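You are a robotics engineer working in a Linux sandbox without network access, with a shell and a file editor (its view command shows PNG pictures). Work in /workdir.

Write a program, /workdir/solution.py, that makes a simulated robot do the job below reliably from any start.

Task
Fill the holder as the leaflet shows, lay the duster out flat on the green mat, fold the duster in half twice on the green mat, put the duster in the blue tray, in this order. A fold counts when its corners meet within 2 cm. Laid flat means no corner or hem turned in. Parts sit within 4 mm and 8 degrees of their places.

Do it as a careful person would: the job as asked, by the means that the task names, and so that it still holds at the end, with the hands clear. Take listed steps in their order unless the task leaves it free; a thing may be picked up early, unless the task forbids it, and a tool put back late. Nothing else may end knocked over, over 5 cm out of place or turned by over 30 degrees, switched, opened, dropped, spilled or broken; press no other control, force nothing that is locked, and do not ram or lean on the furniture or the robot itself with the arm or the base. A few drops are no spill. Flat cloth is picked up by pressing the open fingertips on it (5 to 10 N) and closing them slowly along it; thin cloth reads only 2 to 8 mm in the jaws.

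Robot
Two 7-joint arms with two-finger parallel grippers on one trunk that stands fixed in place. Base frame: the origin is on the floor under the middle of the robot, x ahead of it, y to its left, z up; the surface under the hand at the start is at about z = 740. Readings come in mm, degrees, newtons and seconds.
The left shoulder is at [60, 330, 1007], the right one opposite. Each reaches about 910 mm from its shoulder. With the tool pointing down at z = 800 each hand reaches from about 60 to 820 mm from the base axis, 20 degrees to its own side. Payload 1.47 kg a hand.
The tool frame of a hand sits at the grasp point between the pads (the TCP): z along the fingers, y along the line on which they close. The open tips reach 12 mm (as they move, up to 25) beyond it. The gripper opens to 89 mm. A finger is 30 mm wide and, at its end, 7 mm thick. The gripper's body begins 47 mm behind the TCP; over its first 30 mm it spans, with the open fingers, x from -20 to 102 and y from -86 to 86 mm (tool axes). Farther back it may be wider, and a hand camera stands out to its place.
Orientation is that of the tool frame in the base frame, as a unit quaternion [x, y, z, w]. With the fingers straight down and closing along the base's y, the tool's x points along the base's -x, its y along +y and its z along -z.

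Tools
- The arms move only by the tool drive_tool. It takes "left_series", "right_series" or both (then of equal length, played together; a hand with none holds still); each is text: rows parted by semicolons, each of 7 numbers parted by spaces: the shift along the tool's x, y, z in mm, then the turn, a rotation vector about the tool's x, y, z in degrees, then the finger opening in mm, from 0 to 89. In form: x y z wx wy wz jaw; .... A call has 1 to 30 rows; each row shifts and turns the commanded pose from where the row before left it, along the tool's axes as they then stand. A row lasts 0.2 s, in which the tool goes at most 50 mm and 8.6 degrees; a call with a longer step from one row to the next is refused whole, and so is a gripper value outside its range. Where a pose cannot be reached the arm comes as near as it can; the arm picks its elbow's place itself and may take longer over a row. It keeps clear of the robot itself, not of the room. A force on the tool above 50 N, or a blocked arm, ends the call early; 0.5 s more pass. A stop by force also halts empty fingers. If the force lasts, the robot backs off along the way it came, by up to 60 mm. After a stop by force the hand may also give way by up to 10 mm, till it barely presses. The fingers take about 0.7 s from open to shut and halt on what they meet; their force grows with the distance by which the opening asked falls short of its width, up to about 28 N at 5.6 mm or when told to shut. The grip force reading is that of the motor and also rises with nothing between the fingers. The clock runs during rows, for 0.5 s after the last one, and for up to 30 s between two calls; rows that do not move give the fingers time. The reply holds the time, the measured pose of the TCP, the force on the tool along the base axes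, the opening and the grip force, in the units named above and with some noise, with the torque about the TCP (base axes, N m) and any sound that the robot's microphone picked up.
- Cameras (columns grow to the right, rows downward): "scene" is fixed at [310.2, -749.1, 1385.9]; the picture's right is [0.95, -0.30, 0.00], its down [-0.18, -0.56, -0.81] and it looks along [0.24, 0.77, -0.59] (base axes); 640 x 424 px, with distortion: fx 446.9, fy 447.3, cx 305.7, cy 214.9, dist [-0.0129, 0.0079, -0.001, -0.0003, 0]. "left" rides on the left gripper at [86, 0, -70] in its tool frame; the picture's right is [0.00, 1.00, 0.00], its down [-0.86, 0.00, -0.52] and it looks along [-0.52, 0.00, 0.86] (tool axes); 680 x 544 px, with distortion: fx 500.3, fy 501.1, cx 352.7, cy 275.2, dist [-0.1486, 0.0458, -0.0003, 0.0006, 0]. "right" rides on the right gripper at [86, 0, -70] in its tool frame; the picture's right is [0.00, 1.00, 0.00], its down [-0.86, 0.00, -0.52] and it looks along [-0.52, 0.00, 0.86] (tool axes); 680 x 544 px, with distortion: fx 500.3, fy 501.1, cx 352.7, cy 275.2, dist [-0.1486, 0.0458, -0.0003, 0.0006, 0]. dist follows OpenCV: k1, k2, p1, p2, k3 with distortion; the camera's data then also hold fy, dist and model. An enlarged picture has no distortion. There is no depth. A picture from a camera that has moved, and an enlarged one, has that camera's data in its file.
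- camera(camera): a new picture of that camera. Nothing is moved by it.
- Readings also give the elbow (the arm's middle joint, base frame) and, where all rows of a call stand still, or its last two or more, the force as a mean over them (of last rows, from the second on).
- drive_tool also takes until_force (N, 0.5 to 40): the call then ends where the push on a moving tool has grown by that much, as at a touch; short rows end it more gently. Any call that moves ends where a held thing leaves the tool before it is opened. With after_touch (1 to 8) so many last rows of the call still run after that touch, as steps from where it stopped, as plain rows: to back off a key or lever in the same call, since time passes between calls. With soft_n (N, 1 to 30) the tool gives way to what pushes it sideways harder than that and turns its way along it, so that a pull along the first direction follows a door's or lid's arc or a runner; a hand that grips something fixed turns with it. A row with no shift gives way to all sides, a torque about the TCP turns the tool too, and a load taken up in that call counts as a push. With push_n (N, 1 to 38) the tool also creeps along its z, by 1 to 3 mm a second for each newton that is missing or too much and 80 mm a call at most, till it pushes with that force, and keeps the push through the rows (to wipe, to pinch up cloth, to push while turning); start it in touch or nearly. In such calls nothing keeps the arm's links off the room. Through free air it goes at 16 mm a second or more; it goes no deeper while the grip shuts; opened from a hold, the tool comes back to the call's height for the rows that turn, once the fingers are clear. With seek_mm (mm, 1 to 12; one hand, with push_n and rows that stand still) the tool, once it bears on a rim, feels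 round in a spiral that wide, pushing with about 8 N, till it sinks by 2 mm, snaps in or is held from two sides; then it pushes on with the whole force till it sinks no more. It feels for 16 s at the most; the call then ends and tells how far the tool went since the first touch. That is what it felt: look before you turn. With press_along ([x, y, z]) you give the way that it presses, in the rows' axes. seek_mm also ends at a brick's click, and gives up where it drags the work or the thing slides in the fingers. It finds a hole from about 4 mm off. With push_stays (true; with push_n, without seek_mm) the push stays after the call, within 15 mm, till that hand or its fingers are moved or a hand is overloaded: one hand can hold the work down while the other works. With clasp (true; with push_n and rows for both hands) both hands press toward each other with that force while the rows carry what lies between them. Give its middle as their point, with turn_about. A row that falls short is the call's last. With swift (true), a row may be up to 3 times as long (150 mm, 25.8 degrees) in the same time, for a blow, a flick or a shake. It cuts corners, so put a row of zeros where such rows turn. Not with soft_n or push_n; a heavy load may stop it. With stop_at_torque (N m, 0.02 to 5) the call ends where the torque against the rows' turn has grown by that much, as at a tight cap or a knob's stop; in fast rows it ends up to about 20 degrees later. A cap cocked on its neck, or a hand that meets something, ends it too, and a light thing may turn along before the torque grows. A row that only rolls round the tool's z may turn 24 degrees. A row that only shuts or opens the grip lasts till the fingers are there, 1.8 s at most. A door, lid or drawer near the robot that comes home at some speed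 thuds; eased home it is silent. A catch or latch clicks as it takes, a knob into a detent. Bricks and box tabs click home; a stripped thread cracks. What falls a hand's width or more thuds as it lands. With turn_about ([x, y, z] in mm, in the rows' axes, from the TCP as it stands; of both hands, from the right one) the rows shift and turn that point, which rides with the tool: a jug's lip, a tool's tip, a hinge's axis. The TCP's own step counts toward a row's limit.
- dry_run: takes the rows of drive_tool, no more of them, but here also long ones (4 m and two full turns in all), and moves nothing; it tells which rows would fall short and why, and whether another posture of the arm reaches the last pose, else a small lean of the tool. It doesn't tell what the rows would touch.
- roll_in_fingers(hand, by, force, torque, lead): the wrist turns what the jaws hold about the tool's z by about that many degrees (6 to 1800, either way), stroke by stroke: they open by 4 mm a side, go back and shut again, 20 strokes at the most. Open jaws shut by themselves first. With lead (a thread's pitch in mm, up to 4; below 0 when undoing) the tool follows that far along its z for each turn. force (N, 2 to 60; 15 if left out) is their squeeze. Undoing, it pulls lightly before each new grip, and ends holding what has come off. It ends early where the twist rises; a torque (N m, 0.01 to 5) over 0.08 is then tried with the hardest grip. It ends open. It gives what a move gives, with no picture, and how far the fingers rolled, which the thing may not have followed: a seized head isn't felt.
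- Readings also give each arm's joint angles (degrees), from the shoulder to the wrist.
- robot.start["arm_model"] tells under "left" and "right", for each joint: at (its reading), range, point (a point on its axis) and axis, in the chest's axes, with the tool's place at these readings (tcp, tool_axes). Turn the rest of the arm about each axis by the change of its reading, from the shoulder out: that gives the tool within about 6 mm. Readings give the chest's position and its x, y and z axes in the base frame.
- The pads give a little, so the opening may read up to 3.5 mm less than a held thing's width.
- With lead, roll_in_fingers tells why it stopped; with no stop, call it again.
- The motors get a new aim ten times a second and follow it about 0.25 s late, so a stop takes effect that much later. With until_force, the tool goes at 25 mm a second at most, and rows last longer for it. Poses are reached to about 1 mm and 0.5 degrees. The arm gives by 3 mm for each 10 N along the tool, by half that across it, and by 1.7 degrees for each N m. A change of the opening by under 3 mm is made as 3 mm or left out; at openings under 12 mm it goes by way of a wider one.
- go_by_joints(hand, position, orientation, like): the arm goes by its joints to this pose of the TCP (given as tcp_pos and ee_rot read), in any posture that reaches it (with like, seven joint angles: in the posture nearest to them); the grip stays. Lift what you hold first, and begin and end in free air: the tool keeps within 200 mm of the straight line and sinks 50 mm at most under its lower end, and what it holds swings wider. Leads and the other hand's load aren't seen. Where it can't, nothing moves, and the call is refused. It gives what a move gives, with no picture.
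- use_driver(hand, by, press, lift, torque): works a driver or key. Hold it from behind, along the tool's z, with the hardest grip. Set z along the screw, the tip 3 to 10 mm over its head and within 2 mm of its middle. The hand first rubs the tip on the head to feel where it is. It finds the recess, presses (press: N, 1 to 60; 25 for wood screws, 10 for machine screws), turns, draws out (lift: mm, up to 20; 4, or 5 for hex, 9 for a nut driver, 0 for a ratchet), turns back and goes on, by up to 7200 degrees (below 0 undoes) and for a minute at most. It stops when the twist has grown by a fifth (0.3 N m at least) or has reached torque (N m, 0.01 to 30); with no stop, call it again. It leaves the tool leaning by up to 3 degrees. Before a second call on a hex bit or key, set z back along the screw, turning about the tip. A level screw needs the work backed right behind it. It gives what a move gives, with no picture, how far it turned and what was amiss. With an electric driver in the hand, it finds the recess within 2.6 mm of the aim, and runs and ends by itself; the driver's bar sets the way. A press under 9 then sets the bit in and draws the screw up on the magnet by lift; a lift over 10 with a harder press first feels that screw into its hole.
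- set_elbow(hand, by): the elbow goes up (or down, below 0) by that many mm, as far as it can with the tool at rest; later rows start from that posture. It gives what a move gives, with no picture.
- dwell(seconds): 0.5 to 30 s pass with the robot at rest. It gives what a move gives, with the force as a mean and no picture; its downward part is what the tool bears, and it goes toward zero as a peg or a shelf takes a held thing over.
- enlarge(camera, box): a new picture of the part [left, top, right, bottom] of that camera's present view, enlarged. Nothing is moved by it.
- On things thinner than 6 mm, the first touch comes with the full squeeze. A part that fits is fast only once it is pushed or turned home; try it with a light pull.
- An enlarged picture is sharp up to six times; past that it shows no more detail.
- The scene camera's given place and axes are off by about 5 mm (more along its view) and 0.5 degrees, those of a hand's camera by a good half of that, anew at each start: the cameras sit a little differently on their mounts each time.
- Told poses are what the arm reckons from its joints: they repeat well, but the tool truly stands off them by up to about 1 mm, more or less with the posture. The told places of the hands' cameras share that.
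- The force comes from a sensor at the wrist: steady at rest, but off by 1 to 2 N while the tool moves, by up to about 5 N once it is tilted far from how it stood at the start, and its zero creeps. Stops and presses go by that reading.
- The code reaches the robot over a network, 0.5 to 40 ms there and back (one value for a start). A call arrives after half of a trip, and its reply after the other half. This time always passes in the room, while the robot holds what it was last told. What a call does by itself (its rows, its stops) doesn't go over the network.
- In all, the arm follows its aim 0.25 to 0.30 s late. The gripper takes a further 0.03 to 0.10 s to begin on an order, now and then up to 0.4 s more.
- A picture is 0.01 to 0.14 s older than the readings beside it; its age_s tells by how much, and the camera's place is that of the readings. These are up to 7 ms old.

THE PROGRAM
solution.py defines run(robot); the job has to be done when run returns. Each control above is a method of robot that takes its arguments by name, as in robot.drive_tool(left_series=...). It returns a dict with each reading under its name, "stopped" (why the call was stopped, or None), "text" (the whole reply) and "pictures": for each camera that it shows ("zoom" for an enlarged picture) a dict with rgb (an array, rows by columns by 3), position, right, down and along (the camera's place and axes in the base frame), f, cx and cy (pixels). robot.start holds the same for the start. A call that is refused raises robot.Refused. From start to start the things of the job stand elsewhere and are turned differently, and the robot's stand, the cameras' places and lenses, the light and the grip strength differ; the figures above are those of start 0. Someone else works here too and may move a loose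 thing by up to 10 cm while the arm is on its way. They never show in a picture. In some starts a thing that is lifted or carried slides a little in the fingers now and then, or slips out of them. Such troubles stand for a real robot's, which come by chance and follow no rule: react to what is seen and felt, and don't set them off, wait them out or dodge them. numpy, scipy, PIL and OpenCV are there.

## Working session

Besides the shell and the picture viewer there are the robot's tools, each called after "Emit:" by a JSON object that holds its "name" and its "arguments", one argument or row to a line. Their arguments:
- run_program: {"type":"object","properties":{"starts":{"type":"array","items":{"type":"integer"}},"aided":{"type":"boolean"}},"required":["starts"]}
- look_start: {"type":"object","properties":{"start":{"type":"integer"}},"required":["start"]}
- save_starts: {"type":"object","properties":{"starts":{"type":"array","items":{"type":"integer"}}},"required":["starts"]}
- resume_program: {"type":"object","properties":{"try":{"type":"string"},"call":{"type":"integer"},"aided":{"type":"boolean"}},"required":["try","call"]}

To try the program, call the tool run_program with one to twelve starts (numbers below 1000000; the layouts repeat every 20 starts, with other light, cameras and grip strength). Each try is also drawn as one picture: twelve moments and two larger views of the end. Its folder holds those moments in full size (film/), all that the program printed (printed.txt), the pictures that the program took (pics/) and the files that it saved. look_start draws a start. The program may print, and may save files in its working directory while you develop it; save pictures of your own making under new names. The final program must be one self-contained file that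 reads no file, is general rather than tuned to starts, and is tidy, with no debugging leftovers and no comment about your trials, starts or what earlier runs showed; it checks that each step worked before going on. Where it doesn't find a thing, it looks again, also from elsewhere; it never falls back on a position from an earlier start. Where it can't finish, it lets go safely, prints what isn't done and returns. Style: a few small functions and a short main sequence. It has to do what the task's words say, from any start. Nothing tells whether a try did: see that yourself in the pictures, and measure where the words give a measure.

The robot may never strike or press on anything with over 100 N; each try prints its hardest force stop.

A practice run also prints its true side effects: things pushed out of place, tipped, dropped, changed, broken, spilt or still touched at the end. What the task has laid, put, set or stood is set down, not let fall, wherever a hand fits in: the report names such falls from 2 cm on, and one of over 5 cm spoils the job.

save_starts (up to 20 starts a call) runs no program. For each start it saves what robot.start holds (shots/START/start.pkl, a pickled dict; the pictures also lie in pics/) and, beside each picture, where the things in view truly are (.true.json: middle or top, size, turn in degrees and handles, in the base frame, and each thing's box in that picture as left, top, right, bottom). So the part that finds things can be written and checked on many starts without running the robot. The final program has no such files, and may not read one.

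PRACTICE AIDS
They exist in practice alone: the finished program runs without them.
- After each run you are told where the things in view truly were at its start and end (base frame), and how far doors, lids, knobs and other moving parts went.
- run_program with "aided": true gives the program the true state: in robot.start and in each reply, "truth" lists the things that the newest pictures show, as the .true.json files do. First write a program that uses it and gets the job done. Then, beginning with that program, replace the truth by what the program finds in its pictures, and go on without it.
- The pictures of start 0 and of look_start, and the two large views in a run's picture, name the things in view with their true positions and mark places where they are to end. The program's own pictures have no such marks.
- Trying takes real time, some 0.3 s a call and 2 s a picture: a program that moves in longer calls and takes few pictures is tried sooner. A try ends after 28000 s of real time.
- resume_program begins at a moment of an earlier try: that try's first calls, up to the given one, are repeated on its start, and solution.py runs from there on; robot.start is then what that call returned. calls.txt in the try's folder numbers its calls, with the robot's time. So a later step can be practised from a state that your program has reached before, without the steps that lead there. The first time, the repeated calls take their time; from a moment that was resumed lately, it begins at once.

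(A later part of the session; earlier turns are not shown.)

```bash
cd /workdir; cat src/3_arms.py; cat src/dev.py; cat src/p.py src/x.py
```

```text
# ---------------------------------------------------------------- the arms

PLAIN_POSTURE = [-10, -35, 0, 135, 0, 63, 0]


def shoulder(hand):
    return np.array([60.0, 330.0 * SIDE[hand], 1007.0])


def other(hand):
    return "left" if hand == "right" else "right"


def easy_yaw(hand, place):
    """The yaw at which the wrist is in the middle of its range."""
    return bearing(place[:3] - shoulder(hand)) + 180 * SIDE[hand]


def strain(hand, pose):
    """How awkward a pose is for an arm; over 100 it is out of reach."""
    along = tool_axes(pose)[:, 2]
    flange = pose[:3] - 247 * along
    span = flange - shoulder(hand)
    wrist = span - 76 * unit(span - (span @ along) * along)
    stretch = length(wrist)
    elbow = np.arccos(np.clip((stretch ** 2 + 351 ** 2 - 298 ** 2) / (702 * stretch), -1, 1))
    forearm = np.degrees(np.arcsin(wrist[2] / stretch) - elbow) - 13
    bend = forearm + 90 - np.degrees(np.arctan2(along @ heading(bearing(span)), -along[2]))
    twist = abs(wrap(pose[3] - easy_yaw(hand, flange)))
    return (max(0, stretch - 560) / 5 + max(0, 240 - stretch) / 3 + 100 * (not 160 < stretch < 635)
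            + 30 * ramp(bend, 15, -5) + twist / 15 + 10 * max(0, twist - 158))


def gripper_boxes(jaw):
    """The fingers, knuckles, body, camera and plug as boxes in the tool frame."""
    knuckles = 68 + jaw / 5
    return np.array(finger_boxes(jaw) + [
        ((-11, 11), (-knuckles, knuckles), (-80, -38)), ((-24, 24), (-64, 64), (-80, -47)),
        ((-38, 38), (-60, 60), (-250, -80)), ((68, 106), (-22, 22), (-110, -58)), ((-70, 0), (-21, 21), (-150, -88))])


def clearance(pose, jaw, obstacles):
    """The gap between the gripper and a cloud of points, or 20 if it is wider."""
    boxes = gripper_boxes(jaw)
    local = (obstacles - pose[:3]) @ tool_axes(pose)
    local = local[((local > boxes.min(axis=(0, 2)) - 20) & (local < boxes.max(axis=(0, 2)) + 20)).all(axis=1)]
    over = np.abs(local[:, None] - boxes.mean(axis=2)) - np.ptp(boxes, axis=2) / 2
    return (length(np.maximum(over, 0)) + np.minimum(over.max(axis=2), 0)).min(initial=20)


def crowding(pose, jaw, obstacles):
    """A cost for coming near things; over 100 the gripper would touch them."""
    gap = clearance(pose, jaw, obstacles)
    return max(0, 20 - gap) + 10 * max(0, 8 - gap)


def gripper_points(pose, jaw):
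    return pose[:3] + np.vstack([box_points(box, 25) for box in gripper_boxes(jaw)]) @ tool_axes(pose).T


def hands_meet(steps, jaws):
    """Whether the two grippers would touch each other on their way through some poses."""
    gaps = [clearance(left, jaws["left"], gripper_points(right, jaws["right"]))
            for left, right in zip(steps["left"], steps["right"])]
    return min(gaps) < min(6, gaps[0] - 2)


def view_pose(hand, eye, yaw=180):
    """A pose within reach from which the camera looks down from eye, or from near it at the same spot."""
    back = unit(at_height(shoulder(hand), eye[2]) - eye)
    for retreat in range(0, 400, 20):
        slant = np.degrees(np.arctan2(retreat * back @ heading(yaw), eye[2] - TABLE_Z))
        pose = pose_with(CAMERA, eye + retreat * back, yaw, PLUMB_LEAN - slant)
        if strain(hand, pose) < 100:
            break
    return pose


def as_text(rows):
    return ";".join(" ".join(f"{value:.3f}" for value in row) for row in rows)


class Arms:
    """Moves the two hands through poses and takes their pictures."""

    def __init__(self, robot):
        self.robot = robot
        self.state = robot.dwell(seconds=0.5)
        self.jaws = dict.fromkeys(SIDE, OPEN)
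        self.white = {}
        self.unreached = {}

    def pose(self, hand):
        pose = pose_of(self.state[hand + "_tcp_pos"], Rotation.from_quat(self.state[hand + "_ee_rot"]).as_matrix())
        about = easy_yaw(hand, pose) + SIDE[hand] * self.state[hand + "_joint angles"][6]
        pose[3] = about + wrap(pose[3] - about)
        return pose

    def opening(self, hand):
        return float(np.clip(self.state[hand + "_opening"], 0, OPEN))

    def force(self, hand):
        return np.array(self.state.get(hand + "_mean force", self.state[hand + "_force"]))

    def drive(self, rows, **options):
        """Play rows for one or both hands; tell whether they ran to their end."""
        count = len(next(iter(rows.values())))
        for part in np.array_split(np.arange(count), -(-count // 30)):
            series = {hand + "_series": as_text([steps[k] for k in part]) for hand, steps in rows.items()}
            self.state = self.robot.drive_tool(**series, **options)
            if self.state["stopped"]:
                return False
        return True

    def route(self, hand, path):
        route = np.vstack([self.unreached.get(hand, self.pose(hand)), path])
        for pose in route[1:]:
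            pose[3] = easy_yaw(hand, pose) + wrap(pose[3] - easy_yaw(hand, pose))
        return route

    def rows(self, hand, poses):
        return [[*((b[:3] - a[:3]) @ tool_axes(a)),
                 *Rotation.from_matrix(tool_axes(a).T @ tool_axes(b)).as_rotvec(degrees=True),
                 self.jaws[hand]] for a, b in zip(poses, poses[1:])]

    def move(self, paths, speed=230, jaw=None, settle=0, **options):
        """Take each hand through its poses, in step with the other; tell whether they got there."""
        routes = {hand: self.route(hand, path) for hand, path in paths.items()}
        if jaw is not None:
            self.jaws.update(dict.fromkeys(paths, jaw))
        legs = np.diff(list(routes.values()), axis=1)
        needed = np.maximum(length(legs[..., :3]) / (0.2 * speed),
                            np.minimum(np.abs(legs[..., 3:]).sum(axis=-1), 1.3 * length(legs[..., 3:])) / 8.4)
        times = np.r_[0, np.cumsum(needed.max(axis=0) + 1e-6)]
        ticks = np.linspace(0, times[-1], int(times[-1]) + 2)
        steps = {hand: [self.pose(hand)] * len(ticks) for hand in SIDE}
        for hand, route in routes.items():
            steps[hand] = list(np.stack([np.interp(ticks, times, column) for column in route.T], axis=1))
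        if hands_meet(steps, self.jaws):
            return False
        rows = {hand: self.rows(hand, steps[hand] + steps[hand][-1:] * settle) for hand in routes}
        arrived = ran = self.drive(rows, **options)
        for hand, route in routes.items():
            self.unreached.pop(hand, None)
            if ran and hand + " hand out of reach" in self.state["text"]:
                self.unreached[hand] = route[-1]
                arrived = arrived and length(route[-1, :3] - self.pose(hand)[:3]) < 8
        return arrived

    def shift(self, hands, by, **options):
        return self.move({hand: shifted(self.pose(hand), by) for hand in hands}, **options)

    def grip(self, hands, jaw, steps=1, **options):
        rows = {hand: [[0] * 6 + [width] for width in [*np.linspace(self.opening(hand), jaw, steps + 1)[1:], jaw]]
                for hand in hands}
        self.jaws.update(dict.fromkeys(hands, jaw))
        return self.drive(rows, **options)

    def press_down(self, hand, force, rows, **options):
        down = (-UP @ tool_axes(self.pose(hand))).tolist()
        return self.drive({hand: [[0] * 6 + [self.jaws[hand]]] * rows}, push_n=force, press_along=down, **options)

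    def travel(self, poses, height=920, **options):
        """Go to poses by a way that stays over a height."""
        paths = {}
        for hand, goal in poses.items():
            ends = [self.pose(hand), goal]
            paths[hand] = [shifted(end, UP * max(0, height - end[2])) for end in ends] + [goal]
        return self.move(paths, **options)

    def travel_alone(self, hand, pose, **options):
        """Go to a pose while the other hand makes room."""
        away = {other(hand): self.rest_pose(other(hand))}
        if length(self.pose("left")[:3] - self.pose("right")[:3]) < 280:
            self.travel(away, **options)
        return self.travel({hand: pose, **away}, **options)

    def untwist(self):
        """Bring an empty arm that has wound itself up back into its plain posture."""
        for hand in SIDE:
            if np.abs(self.state[hand + "_joint angles"])[[0, 2, 4]].max() > 100:
                rest = self.rest_pose(hand)
                self.travel_alone(hand, rest, height=1000)
                with suppress(self.robot.Refused):
                    self.state = self.robot.go_by_joints(
                        hand=hand, position=rest[:3].tolist(), like=PLAIN_POSTURE,
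                        orientation=Rotation.from_matrix(tool_axes(rest)).as_quat().tolist())
                    self.unreached.pop(hand, None)

    @staticmethod
    def rest_pose(hand):
        return np.array([430, 400 * SIDE[hand], 1060, 180, -15, 0], float)

    def look(self, hand):
        shot = self.robot.camera(camera=hand)["pictures"][hand]
        if hand not in self.white:
            self.white[hand] = white_of(shot["rgb"])
        return Picture(shot, self.white[hand], self.pose(hand), self.opening(hand))

    def look_with_both(self, centre, height, apart=190, yaw=180):
        """Pictures from both hands, side by side over a place."""
        self.travel({hand: view_pose(hand, at_height(centre, TABLE_Z + height) + [0, side * apart, 0], side * yaw)
                     for hand, side in SIDE.items()}, jaw=OPEN, settle=1)
        return [self.look(hand) for hand in SIDE]



# ================================================================ DEV HOOKS
import pickle, time, builtins, functools
np.set_printoptions(suppress=True, linewidth=250, precision=1)
class Dev:
    t0 = time.time(); truth = {}; n = 0; clock = 0; calls = 0; arms = None; limit = 1e9
def fmt(v):
    if isinstance(v, Picture): return 'pic%d' % v.n
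    if isinstance(v, Part): return v.name
    if isinstance(v, (float, np.floating)): return '%.2f' % v
    if isinstance(v, np.ndarray): return str(np.round(v, 2 if np.abs(v).max(initial=0) <= 1 else 1).tolist()).replace(' ', '') if v.size < 20 else 'arr%s' % (v.shape,)
    if isinstance(v, (tuple, list)): return '(' + ' '.join(fmt(x) for x in v[:8]) + ')'
    if isinstance(v, dict): return '{' + ' '.join(fmt(k) + ':' + fmt(x) for k, x in v.items()) + '}'
    return str(v) if isinstance(v, (str, int, bool, np.bool_, np.integer, type(None))) else '.'
def log(*a):
    with open('log.txt', 'a') as f: builtins.print('%4.0f %5.1f #%d' % (time.time() - Dev.t0, Dev.clock, Dev.calls), *[fmt(x) for x in a], file=f)
class Spy:
    def __init__(s, r):
        s.r = r; s.start = r.start; s.Refused = r.Refused
        for t in r.start.get('truth', []): Dev.truth[t['name']] = t
    def __getattr__(s, name):
        def call(**kw):
            r = getattr(s.r, name)(**kw); Dev.calls += 1
            Dev.clock = r.get('clock', Dev.clock)
            for t in r.get('truth', []): Dev.truth[t['name']] = t
            if name == 'camera': Dev.shot = r['pictures'][kw['camera']]; Dev.hand = kw['camera']
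            if name == 'drive_tool':
                extra = {k: str(v)[:110] for k, v in r.items() if k not in ('stopped', 'text', 'clock', 'truth', 'pictures') and not k.startswith(('stop', 'left_', 'right_', 'chest', 'left joints', 'right joints'))}
                for h in SIDE:
                    if h + '_series' in kw:
                        y, p, ro = Rotation.from_matrix(Rotation.from_quat(r[h + '_ee_rot']).as_matrix() * [-1, 1, -1]).as_euler('ZYX', degrees=True)
                        log('  mv', h[0], np.array([*r[h + '_tcp_pos'], y, -p, ro]), 'F', np.array(r[h + '_force']), 'w', r[h + '_opening'], 'q', np.round(r[h + '_joint angles']).astype(int), *[k for k in kw if 'series' not in k])
                st = r['stopped'] or ''
                if 'as much as was asked' in st: log('  mv touch')
                elif st: log('  STOP', st[:200])
                if extra: log('  NOTE', *[k[:5] + v[v.find(': '):][:70] for k, v in extra.items()])
            return r
        return call
_look = Arms.look
def look(self, hand):
    p = _look(self, hand); Dev.n += 1; p.n = Dev.n
    shot = dict(Dev.shot); shot['rgb'] = cv2.imencode('.jpg', shot['rgb'][:, :, ::-1], [cv2.IMWRITE_JPEG_QUALITY, 97, cv2.IMWRITE_JPEG_SAMPLING_FACTOR, cv2.IMWRITE_JPEG_SAMPLING_FACTOR_444])[1]
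    with open('pics.pkl', 'ab') as f: pickle.dump(dict(n=p.n, hand=hand, shot=shot, white=self.white[hand], pose=self.pose(hand), jaw=self.opening(hand), truth=dict(Dev.truth), clock=Dev.clock), f)
    return p
Arms.look = look
def trace(*names):
    for name in names:
        owner, _, attr = name.rpartition('.')
        f = getattr(globals()[owner], attr) if owner else globals().get(name)
        if f is None: continue
        def g(*a, _f=f, _n=attr, **k):
            r = _f(*a, **k); log(_n, *[x for x in a if not isinstance(x, (Arms, Table))], '->', r); return r
        if owner: setattr(globals()[owner], attr, g)
        else: globals()[name] = g
def snap(arms, centre, half=200):
    if not hasattr(Dev, 'sc'): Dev.sc = arms.robot.start.get('pictures', {}).get('scene') or arms.robot.camera(camera='scene')['pictures']['scene']
    c = Dev.sc
    q = np.array([c['right'], c['down'], c['along']]) @ (np.array(centre) - c['position'])
    u, v, k = c['cx'] + c['f'] * q[0] / q[2], c['cy'] + c['f'] * q[1] / q[2], half * c['f'] / q[2]
    try: arms.robot.enlarge(camera='scene', box=[int(max(0, u - 1.5 * k)), int(max(0, v - k)), int(min(640, u + 1.5 * k)), int(min(424, v + k))])
    except arms.robot.Refused: pass
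def true_cloth(tag=''):
    d = Dev.truth.get('duster')
    if not d: return
    c = np.array(d['own_corners'])
    log('TRUE', tag, c.astype(int), 'open', d['lies_open'], 'top', d['top_z'], 'sides', length(c - np.roll(c, -1, 0)).round().astype(int))
    return c
trace('fit_flat', 'take', 'see_held', 'see_hole', 'insert', 'seat', 'turn_up', 'holder_is_full', 'Table.see_tray', 'misfit', 'lies_clear', 'in_tray', 'Table.see_holder', 'Table.see_part', 'pinch_up', 'approach', )
def act(name):
    f = globals()[name]
    def g(arms, *a, **k):
        n = Dev.calls; log('>>', name)
        if name == 'fold' and a[2] is FOLDS[0]: closeup(arms, a[0], a[1], a[1].frame)
        r = f(arms, *a, **k); Dev.last = name
        log('ACT' if Dev.calls > n else 'ACT no' if name == 'wipe' else 'skip', name + (str(np.argmin(length(hem_spots(a[1]) - a[2]))) if name == 'wipe' else '*' if name == 'spread' and a[3] else ('_first' if a[2] is FOLDS[0] else '_second') if name == 'fold' else ''), r); return r
    globals()[name] = g
for name in ('spread', 'wipe', 'drag_out', 'fold', 'put_away'): act(name)
_lac = look_at_cloth
def look_at_cloth(arms, table, *a, **k):
    cloth = _lac(arms, table, *a, **k); own = true_cloth()
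    log('SEEN p%d' % Dev.n, 'area', openness(cloth), 'flaws', flaws(cloth).round().astype(int), 'dents', dents(cloth).round().astype(int), 'edges', length(edges_of(cloth.frame)).round().astype(int), 'frame', cloth.frame[:, :2].round().astype(int))
    if getattr(Dev, 'last', '') in ('fold', 'put_away'): closeup(arms, table, cloth, cloth.frame); Dev.last = ''
    if time.time() - Dev.t0 > Dev.limit: raise Unfinished('dev time')
    return cloth
def held_log(name):
    f = globals()[name]
    def g(arms, hands, *a, **k):
        log('HELD', [arms.opening(h) for h in hands], int(length(span(arms))) if len(hands) == 2 else '', '-' if a and a[0][0] < -0.5 else '')
        return f(arms, hands, *a, **k)
    globals()[name] = g
_po0 = pinch_once
def pinch_once(arms, pinches, *a):
    _po0(arms, pinches, *a)
    if len(pinches) == 1 and length(span(arms)) < 125: log('SAY', 'pinch', *[arms.opening(h) for h in pinches])
_ef = exact_frame
def exact_frame(arms, table, cloth):
    fr = _ef(arms, table, cloth); log('EXACT', fr[:, :2], np.array(Dev.truth['duster']['own_corners']).astype(int) if 'duster' in Dev.truth else ''); return fr
def own(): return np.array(Dev.truth['duster']['own_corners'])
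def gap(): return length(own() - own()[:, None]).max()
def mark_halves(down, second):
    low = np.argsort(np.argsort(own() @ down)) >= 2
    if second: Dev.order = [int(np.flatnonzero((Dev.inner == i) & (low == l))[0]) for i, l in ((0, 1), (1, 1), (1, 0), (0, 0))]; Dev.down = down; Dev.hd = None
    else: Dev.inner = low
def pairs(tag):
    c = own()[Dev.order]; v = np.cross(Dev.down, UP); v = -v * np.sign(v[0])
    log('SAY', 'pinch ' + tag, np.array([(c[1] - c[0]) @ Dev.down, (c[1] - c[0]) @ v]).round().astype(int), np.array([(c[3] - c[2]) @ Dev.down, (c[2] - c[3]) @ v]).round().astype(int), int((c[1] - c[2]) @ Dev.down))
def stack(cloth, away=None):
    c, f = own()[Dev.order], cloth.frame
    k = int(np.argmin(length(f - c.mean(axis=0)))); ax = [unit(f[k] - f[(k + 1) % 4]), unit(f[k] - f[k - 1])]
    if Dev.hd is None: Dev.hd = int(np.argmax(np.array(ax) @ (heading(180) if away is None else away)))
    u, v = ax[Dev.hd], ax[1 - Dev.hd]; q = (c - at_height(f[k], 743)) @ np.array([u, v, UP]).T
    log('SAY', 'STACK u', q[:, 0].round().astype(int), 'v', q[:, 1].round().astype(int), 'z', q[:, 2].round().astype(int), 'gap %.0f/%.0f' % (length(q[:, :2] - q[:, None, :2]).max(), gap()), 'top', int(Dev.truth['duster']['top_z'] - 742))
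    return f[k], u, v, q
_pf = plan_fold
def plan_fold(table, ends, how, goal):
    r = _pf(table, ends, how, goal)
    if 'duster' in Dev.truth and r[1]:
        try:
            mark_halves(heading(-r[2]), how is FOLDS[1])
            if how is FOLDS[1]: pairs('s')
        except IndexError: Dev.order = [0, 1, 2, 3]; Dev.down = heading(-r[2]); Dev.hd = None; log('SAY', 'pinch order?')
    return r
_rr = raise_ridge
def raise_ridge(arms, table, *a):
    _rr(arms, table, *a); snap(arms, np.mean(a, axis=0), 100); pairs('r')
_gr = grip_ridge
def grip_ridge(arms, pinches):
    r = _gr(arms, pinches); arms.robot.enlarge(camera=min(pinches, key=lambda h: pinches[h].pose[0]), box=[190, 250, 510, 480]); pairs('g'); return r
def STAGE(arms, near, tag):
    c = np.mean([fingertips(arms.pose(h)) for h in SIDE], axis=0)
    snap(arms, c, 90); arms.robot.enlarge(camera=near, box=[190, 250, 510, 480])
    if 'duster' in Dev.truth:
        c = np.array(Dev.truth['duster']['own_corners'])
        log('STAGE', tag, c.astype(int), length(c - np.roll(c, -1, 0)).astype(int), [arms.opening(h) for h in SIDE])
held_log('release'); held_log('tip_over')
_hm = hands_meet
def hands_meet(poses, jaws):
    r = _hm(poses, jaws)
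    if r: log('NOTE guard', poses['left'][-1], poses['right'][-1])
    return r
def closeup(arms, table, cloth, points):
    hand = Dev.hand
    p = Picture(Dev.shot, arms.white[hand], arms.pose(hand), 89); px = p.pixels(np.array(points))
    lo, hi = np.maximum(px.min(0) - 25, 0).astype(int), np.minimum(px.max(0) + 25, [679, 543]).astype(int)
    try: arms.robot.enlarge(camera=hand, box=[*lo.tolist(), *hi.tolist()])
    except arms.robot.Refused: pass
def see(arms, table):
    return look_at_cloth(arms, table)
def resumed(robot):
    arms = Arms(Spy(robot)); t = Table(); arms.robot.camera(camera='scene'); T = Dev.truth
    t.mat = Flat(at_height(T['green mat']['top'], 742), 0, MAT_SIZE)
    t.holder = Flat(at_height(T['wooden holder']['centre'], 768), T['wooden holder']['yaw'], HOLDER_SIZE)
    t.tray = Flat(at_height(T['blue tray'].get('centre') or T['blue tray']['top'], 760), T['blue tray']['yaw'], TRAY_SIZE)
    t.seated = set(PARTS); t.duster = np.array(T['duster']['centre']); log('HOLDER DONE')
    return arms, t
def peek(arms, hand):
    arms.robot.enlarge(camera=hand, box=[130, 150, 570, 543]); snap(arms, fingertips(arms.pose(hand)) - 30 * UP, 80)
RNG = np.random.default_rng()
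def corner_shots(arms, table, cloth):
    c, u, v, q = stack(cloth); out = unit(u + v)
    for off, height in ((None, 0), (190, 270)):
        hand = Dev.hand
        if off:
            cands = [(strain(h, p), h, p) for h in SIDE for yaw in (bearing(out) + 180, bearing(out), bearing(out) + 90, bearing(out) - 90) for lean, roll in [{0: (-51, 0), 180: (-5, 0), 90: (-31, 0), 270: (-31, 0)}[round(yaw - bearing(out) - 180) % 360]]
                     for p in [pose_with(CAMERA, c + off * out * (1 if lean != -31 else 0.75) + height * UP, yaw, lean, roll)]]
            cost, hand, pose = cheapest(cands)
            if cost > 100: return
            arms.travel_alone(hand, pose, jaw=OPEN, settle=1)
        p = arms.look(hand); px = p.pixels(c + np.array([[15, 15], [-70, 15], [-70, -70], [15, -70]]) @ [u, v])
        lo, hi = np.maximum(px.min(0), 0).astype(int), np.minimum(px.max(0), [679, 543]).astype(int)
        try: z = arms.robot.enlarge(camera=hand, box=[*lo.tolist(), *hi.tolist()])['pictures']['zoom']
        except arms.robot.Refused: continue
        z = dict(z); z['rgb'] = cv2.imencode('.png', z['rgb'][:, :, ::-1])[1]
        with open('corners.pkl', 'ab') as f: pickle.dump(dict(shot=z, c=c, u=u, v=v, q=q, off=off, frame=cloth.frame, outline=cloth.outline, white=arms.white[hand], call=Dev.calls), f)
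def run(robot):
    Dev.limit = LIMIT
    try:
        if RESUME: arms, table = resumed(robot); Dev.inner = np.array([1, 0, 0, 1], bool)
        else:
            arms, table = Arms(Spy(robot)), Table(); fill_holder(arms, table); log('HOLDER DONE')
        chance = np.random.default_rng(0)
        while True:
            if RESUME: cloth = see(arms, table)
            else: cloth = fold_checked(arms, table, lay_flat(arms, table, chance), FOLDS[0], 2)
            if cloth is None: continue
            if not RESUME: TUNE.update(hover=int(RNG.choice([6, 8])), inset=int(RNG.choice([48, 62])), deep=int(RNG.choice([28, 34])), roll=int(RNG.choice([0, 2])))
            log('SAY', 'pinch', list(TUNE.values())); Dev.limit = 1e9
            fold(arms, table, cloth, FOLDS[1]); cloth = see(arms, table)
            if gap() < 60: corner_shots(arms, table, cloth)
            if gap() < 35 or RESUME and gap() < 60:
                if RNG.random() < 0.5 and not RESUME: table.spine = heading(0); log('SAY', 'pinch crease2')
                for _ in range(2):
                    put_away(arms, table, cloth); cloth = see(arms, table); log('SAY', 'pinch in', int(outside(table.tray, cloth.outline).max()), (cloth.centre - table.tray.centre)[:2].astype(int))
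                    if gap() > 60: break
                    corner_shots(arms, table, cloth)
                    if in_tray(table, cloth): break
            Dev.limit = LIMIT
            if RESUME or time.time() - Dev.t0 > LIMIT - 350: break
    except Exception:
        import traceback; log(traceback.format_exc()[-500:])
    log('DONE')
RESUME, LIMIT = False, 2900
_run = run
def run(robot):
    Dev.limit = 2000
    try: _run(Spy(robot))
    except Exception:
        import traceback; log(traceback.format_exc()[-700:])
    log('DONE')
def print(*a): log('SAY', *a); builtins.print(*a)
_lf = lay_flat
def lay_flat(*a):
    log('HOLDER DONE'); return _lf(*a)
```

```bash
cd /workdir; cat src/4_holder.py
```

```text
# ---------------------------------------------------------------- what is on the table

UPRIGHT = [UP]
FALLEN = [-UP, *heading(np.arange(0, 360, 12))]


class Table:
    """Where the rigid things were last seen."""

    def __init__(self):
        self.mat = self.tray = self.holder = self.duster = self.spine = None
        self.stances = {}
        self.seated, self.handled = set(), set()
        self.heap = np.zeros((0, 3))
        self.trailed = np.zeros(3)
        self.goes, self.nudged = 0, False

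    def hole(self, part):
        return self.holder.centre + part.hole * heading(self.holder.yaw)

    def stance(self, part):
        return Stance(self.hole(part) - HOLE_DEPTH * UP, UP) if part in self.seated else self.stances.get(part)

    def spots(self, centre, half):
        """Places on the table round a centre, clear of the duster."""
        spots = grid(at_height(centre, MAT_Z), half, 3).reshape(-1, 3)
        room, _ = cKDTree(self.heap[:, :2]).query(spots[:, :2])
        return spots[(spots[:, 0] > self.near_edge()) & (room > 18)]

    def near_edge(self):
        return self.mat.centre[0] - MAT_SIZE[0] / 2 - 22

    def obstacles(self, but=None):
        """A cloud of points on all that the hands must not touch while they handle a part, or else the duster."""
        clouds = [self.heap] if but else []
        for flat, depth in ((self.holder, 24), (self.tray, 16)):
            half = np.divide(flat.size, 2)
            block = box_points(((-half[0], half[0]), (-half[1], half[1]), (-depth, 2)), 8)
            walls = block[(np.abs(block[:, :2]) > half - 1).any(axis=1) | (flat is self.holder)]
            clouds.append(flat.centre + walls @ [heading(flat.yaw), heading(flat.yaw + 90), UP])
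        for part in PARTS:
            stance = self.stance(part)
            if stance and part != but:
                clouds += [stance.foot + stance.axis * level + ring(stance.axis, 16) * radius
                           for low, high, wide, narrow, _ in part.bands
                           for level, radius in np.linspace((low, wide), (high, narrow), int((high - low) / 8) + 2)]
        return np.vstack(clouds)

    def see_holder(self, pictures):
        if self.holder:
            search = (self.holder.centre, 130, self.holder.yaw + np.arange(-60, 61, 4))
        else:
            search = (at_height(self.mat.centre, HOLDER_Z), 390, np.arange(0, 360, 4))
        flat, score = find_flat(pictures, "wood", HOLDER_SIZE, *search, holes_of(PARTS))
        guesses = [flat, self.holder or flat._replace(yaw=flat.yaw + 180)]
        fits = [fit_flat(pictures, "wood", guess, holes_of(set(PARTS) - self.seated)) for guess in guesses]
        flat, share = max(fits, key=lambda fit: fit[1])
        found = share > 0.25 and (score > 0.3 or bool(self.seated))
        self.holder = flat if found else self.holder
        return found

    def see_square(self, pictures, colour, size, z, rim=np.inf):
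        flat, score = find_flat(pictures, colour, size, np.array([720, -100, z]), 510, np.arange(-45, 45, 3), rim=rim)
        return fit_flat(pictures, colour, flat)[0] if score > 0.55 else None

    def see_tray(self, pictures):
        tray = self.see_square(pictures, "blue", TRAY_SIZE, TABLE_Z + 20, 16)
        self.tray = tray or self.tray
        return tray

    def see_part(self, pictures, part, spots):
        stance, score = find_part(pictures, part, spots, UPRIGHT)
        if score < 0.5 or part in self.handled:
            stance, score = max((stance, score), find_part(pictures, part, spots[::2], FALLEN), key=lambda fit: fit[1])
        self.stances[part] = stance if score > 0.35 else None
        return self.stances[part]

    def see_heap(self, pictures):
        points = grid(at_height(self.mat.centre, MAT_Z + 15), 540, 6)
        match, _ = colour_at(pictures, "yellow", points)
        self.heap = points[ndimage.binary_opening(match > 0.6, iterations=3)] + 15 * UP


def survey(arms, table):
    """Find the mat, the tray, the holder and the loose parts, from as many places as it takes."""
    pictures = []
    arms.untwist()
    if table.mat is None:
        for x in (520, 400, 640):
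            pictures += arms.look_with_both(np.array([x, 0, 0]), 550)
            table.mat = table.see_square(pictures, "mat", MAT_SIZE, MAT_Z)
            if table.mat:
                break
        else:
            raise Unfinished("the green mat was not found")
    for ahead, height, apart in ((30, 470, 160), (130, 500, 200), (-40, 500, 260), (60, 550, 330)):
        pictures = pictures[-2:] + arms.look_with_both(table.mat.centre + [ahead, 0, 0], height, apart)
        table.see_tray(pictures)
        table.see_heap(pictures)
        missing = [part.name for part in PARTS if part not in table.seated
                   and not table.see_part(pictures, part, table.spots(table.mat.centre, 420))]
        missing += ["holder"] * (not table.see_holder(pictures)) + ["blue tray"] * (not table.tray)
        if not missing:
            return
    raise Unfinished("not found: " + ", ".join(missing))


def look_at_tray(arms, table):
    """Find the tray anew, from as many places as it takes; tell whether it was seen."""
    hand, pictures = "left" if table.tray.centre[1] > 0 else "right", []
    for x, y, z in ((-55, 0, 450), (-60, 120, 540), (30, -90, 540)):
        arms.travel_alone(hand, view_pose(hand, table.tray.centre + [x, y, z]), jaw=OPEN, settle=1)
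        pictures.append(arms.look(hand))
        if table.see_tray(pictures):
            return True
    return False


# ---------------------------------------------------------------- filling the holder

PAD = np.array([0.0, 0.0, 12.0])
POKES = np.array([(0, 0), (1.6, 0), (-1.6, 0), (0, 1.6), (0, -1.6), (3.2, 0), (-3.2, 0)])


def best_pose(hand, place, lean, jaw, obstacles, yaws=range(0, 360, 10)):
    """The cost and the pose of the best way to bring the pads to a place."""
    poses = [pose_with(PAD, place, yaw, lean) for yaw in yaws]
    costs = [max(strain(hand, pose), strain(hand, shifted(pose, 110 * UP))) for pose in poses]
    costs = [cost + (crowding(pose, jaw, obstacles) if cost < 100 else 200) for cost, pose in zip(costs, poses)]
    return min(costs), poses[np.argmin(costs)]


def plan_transfer(table, part, goal):
    """The cost, hand, opening, grasp pose and end pose of the best way to stand a part at goal."""
    stance, obstacles = table.stance(part), table.obstacles(but=part)
    plans = []
    for hand, lean, spare in product(SIDE, (-20, -30, -8), (22, 10)):
        jaw = 2 * part.radius + spare
        taking, grasp = best_pose(hand, stance.foot + stance.axis * part.grip_height, lean, jaw, obstacles)
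        putting, end = best_pose(hand, goal + UP * part.grip_height, lean, 2 * part.radius + 8, obstacles)
        plans.append((taking + putting + abs(lean + 20) - spare / 2, hand, jaw, grasp, end))
    return min(plans, key=lambda plan: plan[0])


def look_at_part(arms, table, part, hand, yaw):
    """Look closely at where a part was last seen; tell whether it is still about there."""
    before = table.stance(part)
    middle = before.foot + before.axis * part.height / 2
    views = [view_pose(hand, at_height(middle, 1040) + aside * heading(yaw), yaw) for aside in (75, -95)]
    for view in sorted(views, key=lambda view: strain(hand, view) > 30):
        arms.travel_alone(hand, view, jaw=OPEN, settle=1)
        after = table.see_part([arms.look(hand)], part, table.spots(middle, 120))
        if after:
            return length(after.foot - before.foot) < 20 and after.axis @ before.axis > 0.9
    return False


def holds(arms, hand, part):
    return abs(arms.opening(hand) - 2 * part.radius) < 4


def let_go(arms, hand, part):
    arms.grip([hand], 2 * part.radius + 8)
    arms.shift([hand], 70 * UP, speed=120)


def take(arms, table, hand, part, jaw, grasp, headroom):
    """Close the fingers on a part; tell whether they hold it."""
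    table.handled.add(part)
    table.stances[part] = None
    arms.travel_alone(hand, shifted(grasp, headroom * UP), jaw=jaw, height=905)
    if arms.move({hand: grasp}, speed=40, until_force=4):
        arms.grip([hand], 2 * part.radius - 8, steps=2)
        if holds(arms, hand, part):
            arms.jaws[hand] = 0
            return True
        arms.grip([hand], jaw)
    arms.shift([hand], 90 * UP, speed=120)
    return False


def see_held(arms, hand, part, held, lift, tilt):
    """The stance in the tool frame of a part held over the mat, fitted from a guess."""
    pose = arms.pose(hand)
    axes = tool_axes(pose)
    guess = Stance(pose[:3] + axes @ held.foot, axes @ held.axis)
    stance, _ = fit_part([arms.look(hand)], part, guess, lift, tilt, (4 + lift, 2.5, 1, 1))
    return Stance((stance.foot - pose[:3]) @ axes, stance.axis @ axes)


def carrying_height(table, part, start, end, spare):
    """The height of the hand at which it passes over all that is near its way, with room to spare under the part."""
    obstacles = table.obstacles(but=part)
    gaps, _ = cKDTree(np.linspace(start[:2], end[:2], 60)).query(obstacles[:, :2])
    under_part = obstacles[gaps < part.radius + 30, 2].max(initial=MAT_Z)
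    under_hand = obstacles[gaps < 130, 2].max(initial=MAT_Z)
    return max(under_part + spare + part.grip_height, under_hand + 20) + PAD[2]


def carry(arms, table, hand, part, end, clear):
    """Carry the held part to at least a given height over a pose; tell whether it is still held."""
    height = carrying_height(table, part, arms.pose(hand), end, 45)
    over = max(end[2] + clear, carrying_height(table, part, end, end, 20))
    arrived = arms.travel({hand: shifted(end, (over - end[2]) * UP)}, height, speed=170, settle=1)
    return arrived and holds(arms, hand, part)


def set_down(arms, table, hand, part, end, held=None):
    """Put the held part on the mat; where its stance in the hand is given, level it first."""
    if carry(arms, table, hand, part, end, 25):
        if held:
            axis = see_held(arms, hand, part, held, 5, 6).axis
            end = np.array([*end[:4], np.degrees(np.arctan2(-axis[0], -axis[2])), 0])
            arms.move({hand: shifted(end, 25 * UP)}, speed=60)
        arms.move({hand: shifted(end, -12 * UP)}, speed=20, until_force=2.5)
    let_go(arms, hand, part)


def free_spot(table, part):
    """A place on the mat with room round it, which both hands reach."""
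    spots = grid(table.mat.centre, 120, 15).reshape(-1, 3)
    room, _ = cKDTree(table.obstacles(but=part)[:, :2]).query(spots[:, :2])
    return at_height(spots[np.argmax(np.minimum(room, 120) - length(spots[:, :2] - [430, 0]) / 8)], MAT_Z)


def turn_up(arms, table, part):
    """Bring a fallen part one step nearer to standing: into free room, or a quarter turn up."""
    stance, obstacles, spot = table.stance(part), table.obstacles(but=part), free_spot(table, part)
    lying = abs(stance.axis[2]) < 0.7
    along = min(part.grip_height, part.height / 2 + 10) if lying else part.height / 2
    place, jaw = stance.foot + stance.axis * along, 2 * part.radius + 20
    yaws = [bearing(stance.axis)] if lying else range(0, 360, 10)
    plans = []
    for hand in SIDE:
        raised = UP * max(0, 22 - part.radius)
        taking, grasp = best_pose(hand, place + raised, -50, jaw, obstacles, yaws)
        putting, end = best_pose(hand, spot + UP * (along if lying else part.radius), 40, jaw, obstacles)
        plans.append((taking + putting, hand, grasp, end))
        if lying:
            raised = UP * max(0, 16 - part.radius)
            for flip in (0, 180):
                taking, grasp = best_pose(hand, place + raised, 0, jaw, obstacles, [yaws[0] + flip])
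                turns = easy_yaw(hand, spot) + flip + np.arange(-50, 51, 10)
                putting, end = best_pose(hand, spot + UP * part.radius + raised, 0, jaw, obstacles, turns)
                plans.append((taking + putting + 70, hand, grasp, end))
    cost, hand, grasp, end = min(plans, key=lambda plan: plan[0])
    if cost > 250:
        raise Unfinished(f"the {part.name} has fallen where it cannot be picked up")
    if look_at_part(arms, table, part, hand, easy_yaw(hand, place)):
        now = table.stance(part)
        grasp = shifted(grasp, at_height(now.foot + now.axis * along - place, 0))
        if take(arms, table, hand, part, jaw, grasp, 2 * part.radius + 15):
            set_down(arms, table, hand, part, end)


def see_hole(arms, table, hand, part):
    """The middle of the part's hole as the hand's camera shows it from close by, or None."""
    picture = arms.look(hand)
    holes = holes_of(set(PARTS) - table.seated)
    fits = []
    for along in (0, -9, 9):
        guess = table.holder._replace(centre=table.holder.centre + along * heading(table.holder.yaw))
        flat, share = fit_flat([picture], "wood", guess, holes, 2.0, (6, 3, 1.2, 1.2))
        hole = Flat(flat.centre + part.hole * heading(flat.yaw), 0, (0, 0))
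        rim, rim_share = fit_flat([picture], "wood", hole, holes_of([part._replace(hole=0)]), 0.01, (1.2,))
        if share > 0.3 and rim_share > 0.3 and abs(flat.centre[2] - HOLDER_Z) < 10:
            fits.append((share + rim_share, flat, (hole.centre + rim.centre) / 2))
    if not fits:
        return None
    _, flat, hole = max(fits, key=lambda fit: fit[0])
    table.holder = flat._replace(centre=at_height(flat.centre, HOLDER_Z))
    return hole


def insert(arms, hand, part, held, end, hole):
    """Lower the held part into the hole, trying beside the aim if need be; tell whether it went home."""
    rim = pose_with(held.foot, hole, *end[3:])
    sight = hole - rim[:3] - tool_axes(rim) @ CAMERA
    rim = shifted(rim, sight * (HOLDER_Z - hole[2]) / sight[2])
    arms.travel({hand: shifted(rim, 22 * UP)}, arms.pose(hand)[2], speed=100)
    depth = 0
    for aside in POKES:
        aim = shifted(rim, aside @ heading([end[3], end[3] + 90]))
        if arms.move({hand: shifted(aim, (4 - depth) * UP)}, speed=25, settle=1, until_force=3):
            arms.move({hand: [shifted(aim, (2 - depth) * UP), shifted(aim, -27 * UP)]}, speed=15, until_force=3)
        if rim[2] - arms.pose(hand)[2] < 16:
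            arms.press_down(hand, 4, 6)
        depth = rim[2] - arms.pose(hand)[2]
        if 6 < depth < HOLE_DEPTH + 5:
            return holds(arms, hand, part)
        arms.shift([hand], (max(depth, 0) + 9) * UP, speed=50)
        if abs(depth) > 6:
            break
        depth = min(depth, 0)
    return False


def look_at_holder(arms, table, hand):
    """Find the holder anew with one hand, which may be holding a part."""
    pictures = []
    for aside in (0, 90 * SIDE[hand]):
        eye = at_height(table.holder.centre, 1150) + [-50, aside, 0]
        arms.travel({hand: view_pose(hand, eye)}, height=960, speed=170, settle=1)
        pictures.append(arms.look(hand))
        if table.see_holder(pictures):
            return True
    return False


def seat(arms, table, part):
    """One go at standing an upright part in its hole."""
    cost, hand, jaw, grasp, end = plan_transfer(table, part, table.hole(part) - HOLE_DEPTH * UP)
    direct = cost < 150
    if not direct:
        cost, hand, jaw, grasp, end = plan_transfer(table, part, free_spot(table, part))
    if not look_at_part(arms, table, part, hand, grasp[3]):
        return
    stance = table.stance(part)
    grasp = pose_with(PAD, stance.foot + stance.axis * part.grip_height, *grasp[3:])
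    if not take(arms, table, hand, part, jaw, grasp, part.height - part.grip_height + 22):
        return
    axes = tool_axes(grasp)
    held = Stance((stance.foot - grasp[:3]) @ axes, stance.axis @ axes)
    held = see_held(arms, hand, part, held, 0.2, 1.0)
    for _ in range(2 if direct else 0):
        short = shifted(end, (2 * part.radius + 5) * heading(end[3]))
        if not carry(arms, table, hand, part, short, HOLE_DEPTH + 30):
            break
        hole = see_hole(arms, table, hand, part)
        if hole is not None and insert(arms, hand, part, held, end, hole):
            let_go(arms, hand, part)
            table.seated.add(part)
            return
        if hole is not None or not look_at_holder(arms, table, hand):
            break
        place = table.hole(part) + UP * (part.grip_height - HOLE_DEPTH)
        cost, end = best_pose(hand, place, grasp[4], 2 * part.radius + 8, table.obstacles(but=part))
        if cost > 150:
            break
    if holds(arms, hand, part):
        place = free_spot(table, part) + UP * part.grip_height
        set_down(arms, table, hand, part, best_pose(hand, place, grasp[4], jaw, table.obstacles(but=part))[1], held)


def holder_is_full(arms, table):
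    """Look at the holder again, and count a part as loose if it shows better elsewhere than in its hole."""
    pictures = arms.look_with_both(table.holder.centre - [110, 0, 0], 420, 140)
    table.see_holder(pictures)
    for part in list(table.seated):
        foot = table.stance(part).foot
        _, home = find_part(pictures, part, grid(foot, 6, 3).reshape(-1, 3), UPRIGHT)
        if home < 0.25:
            table.see_heap(pictures)
            spots = table.spots(table.mat.centre, 420)
            if table.see_part(pictures, part, spots[outside(table.holder, spots) > 5]):
                table.seated.remove(part)
    return len(table.seated) == len(PARTS)


def fill_holder(arms, table):
    """Stand the parts in their holes, in the leaflet's order."""
    misses = 0
    while len(table.seated) < len(PARTS) or not holder_is_full(arms, table):
        part = next(part for part in PARTS if part not in table.seated)
        if not table.stance(part) or misses % 3 == 2:
            survey(arms, table)
        (seat if table.stance(part).axis[2] > 0.9 else turn_up)(arms, table, part)
        misses = 0 if part in table.seated else misses + 1
        table.goes += 1
        if table.goes > 40:
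            raise Unfinished(f"the {part.name} would not go into its hole")
```

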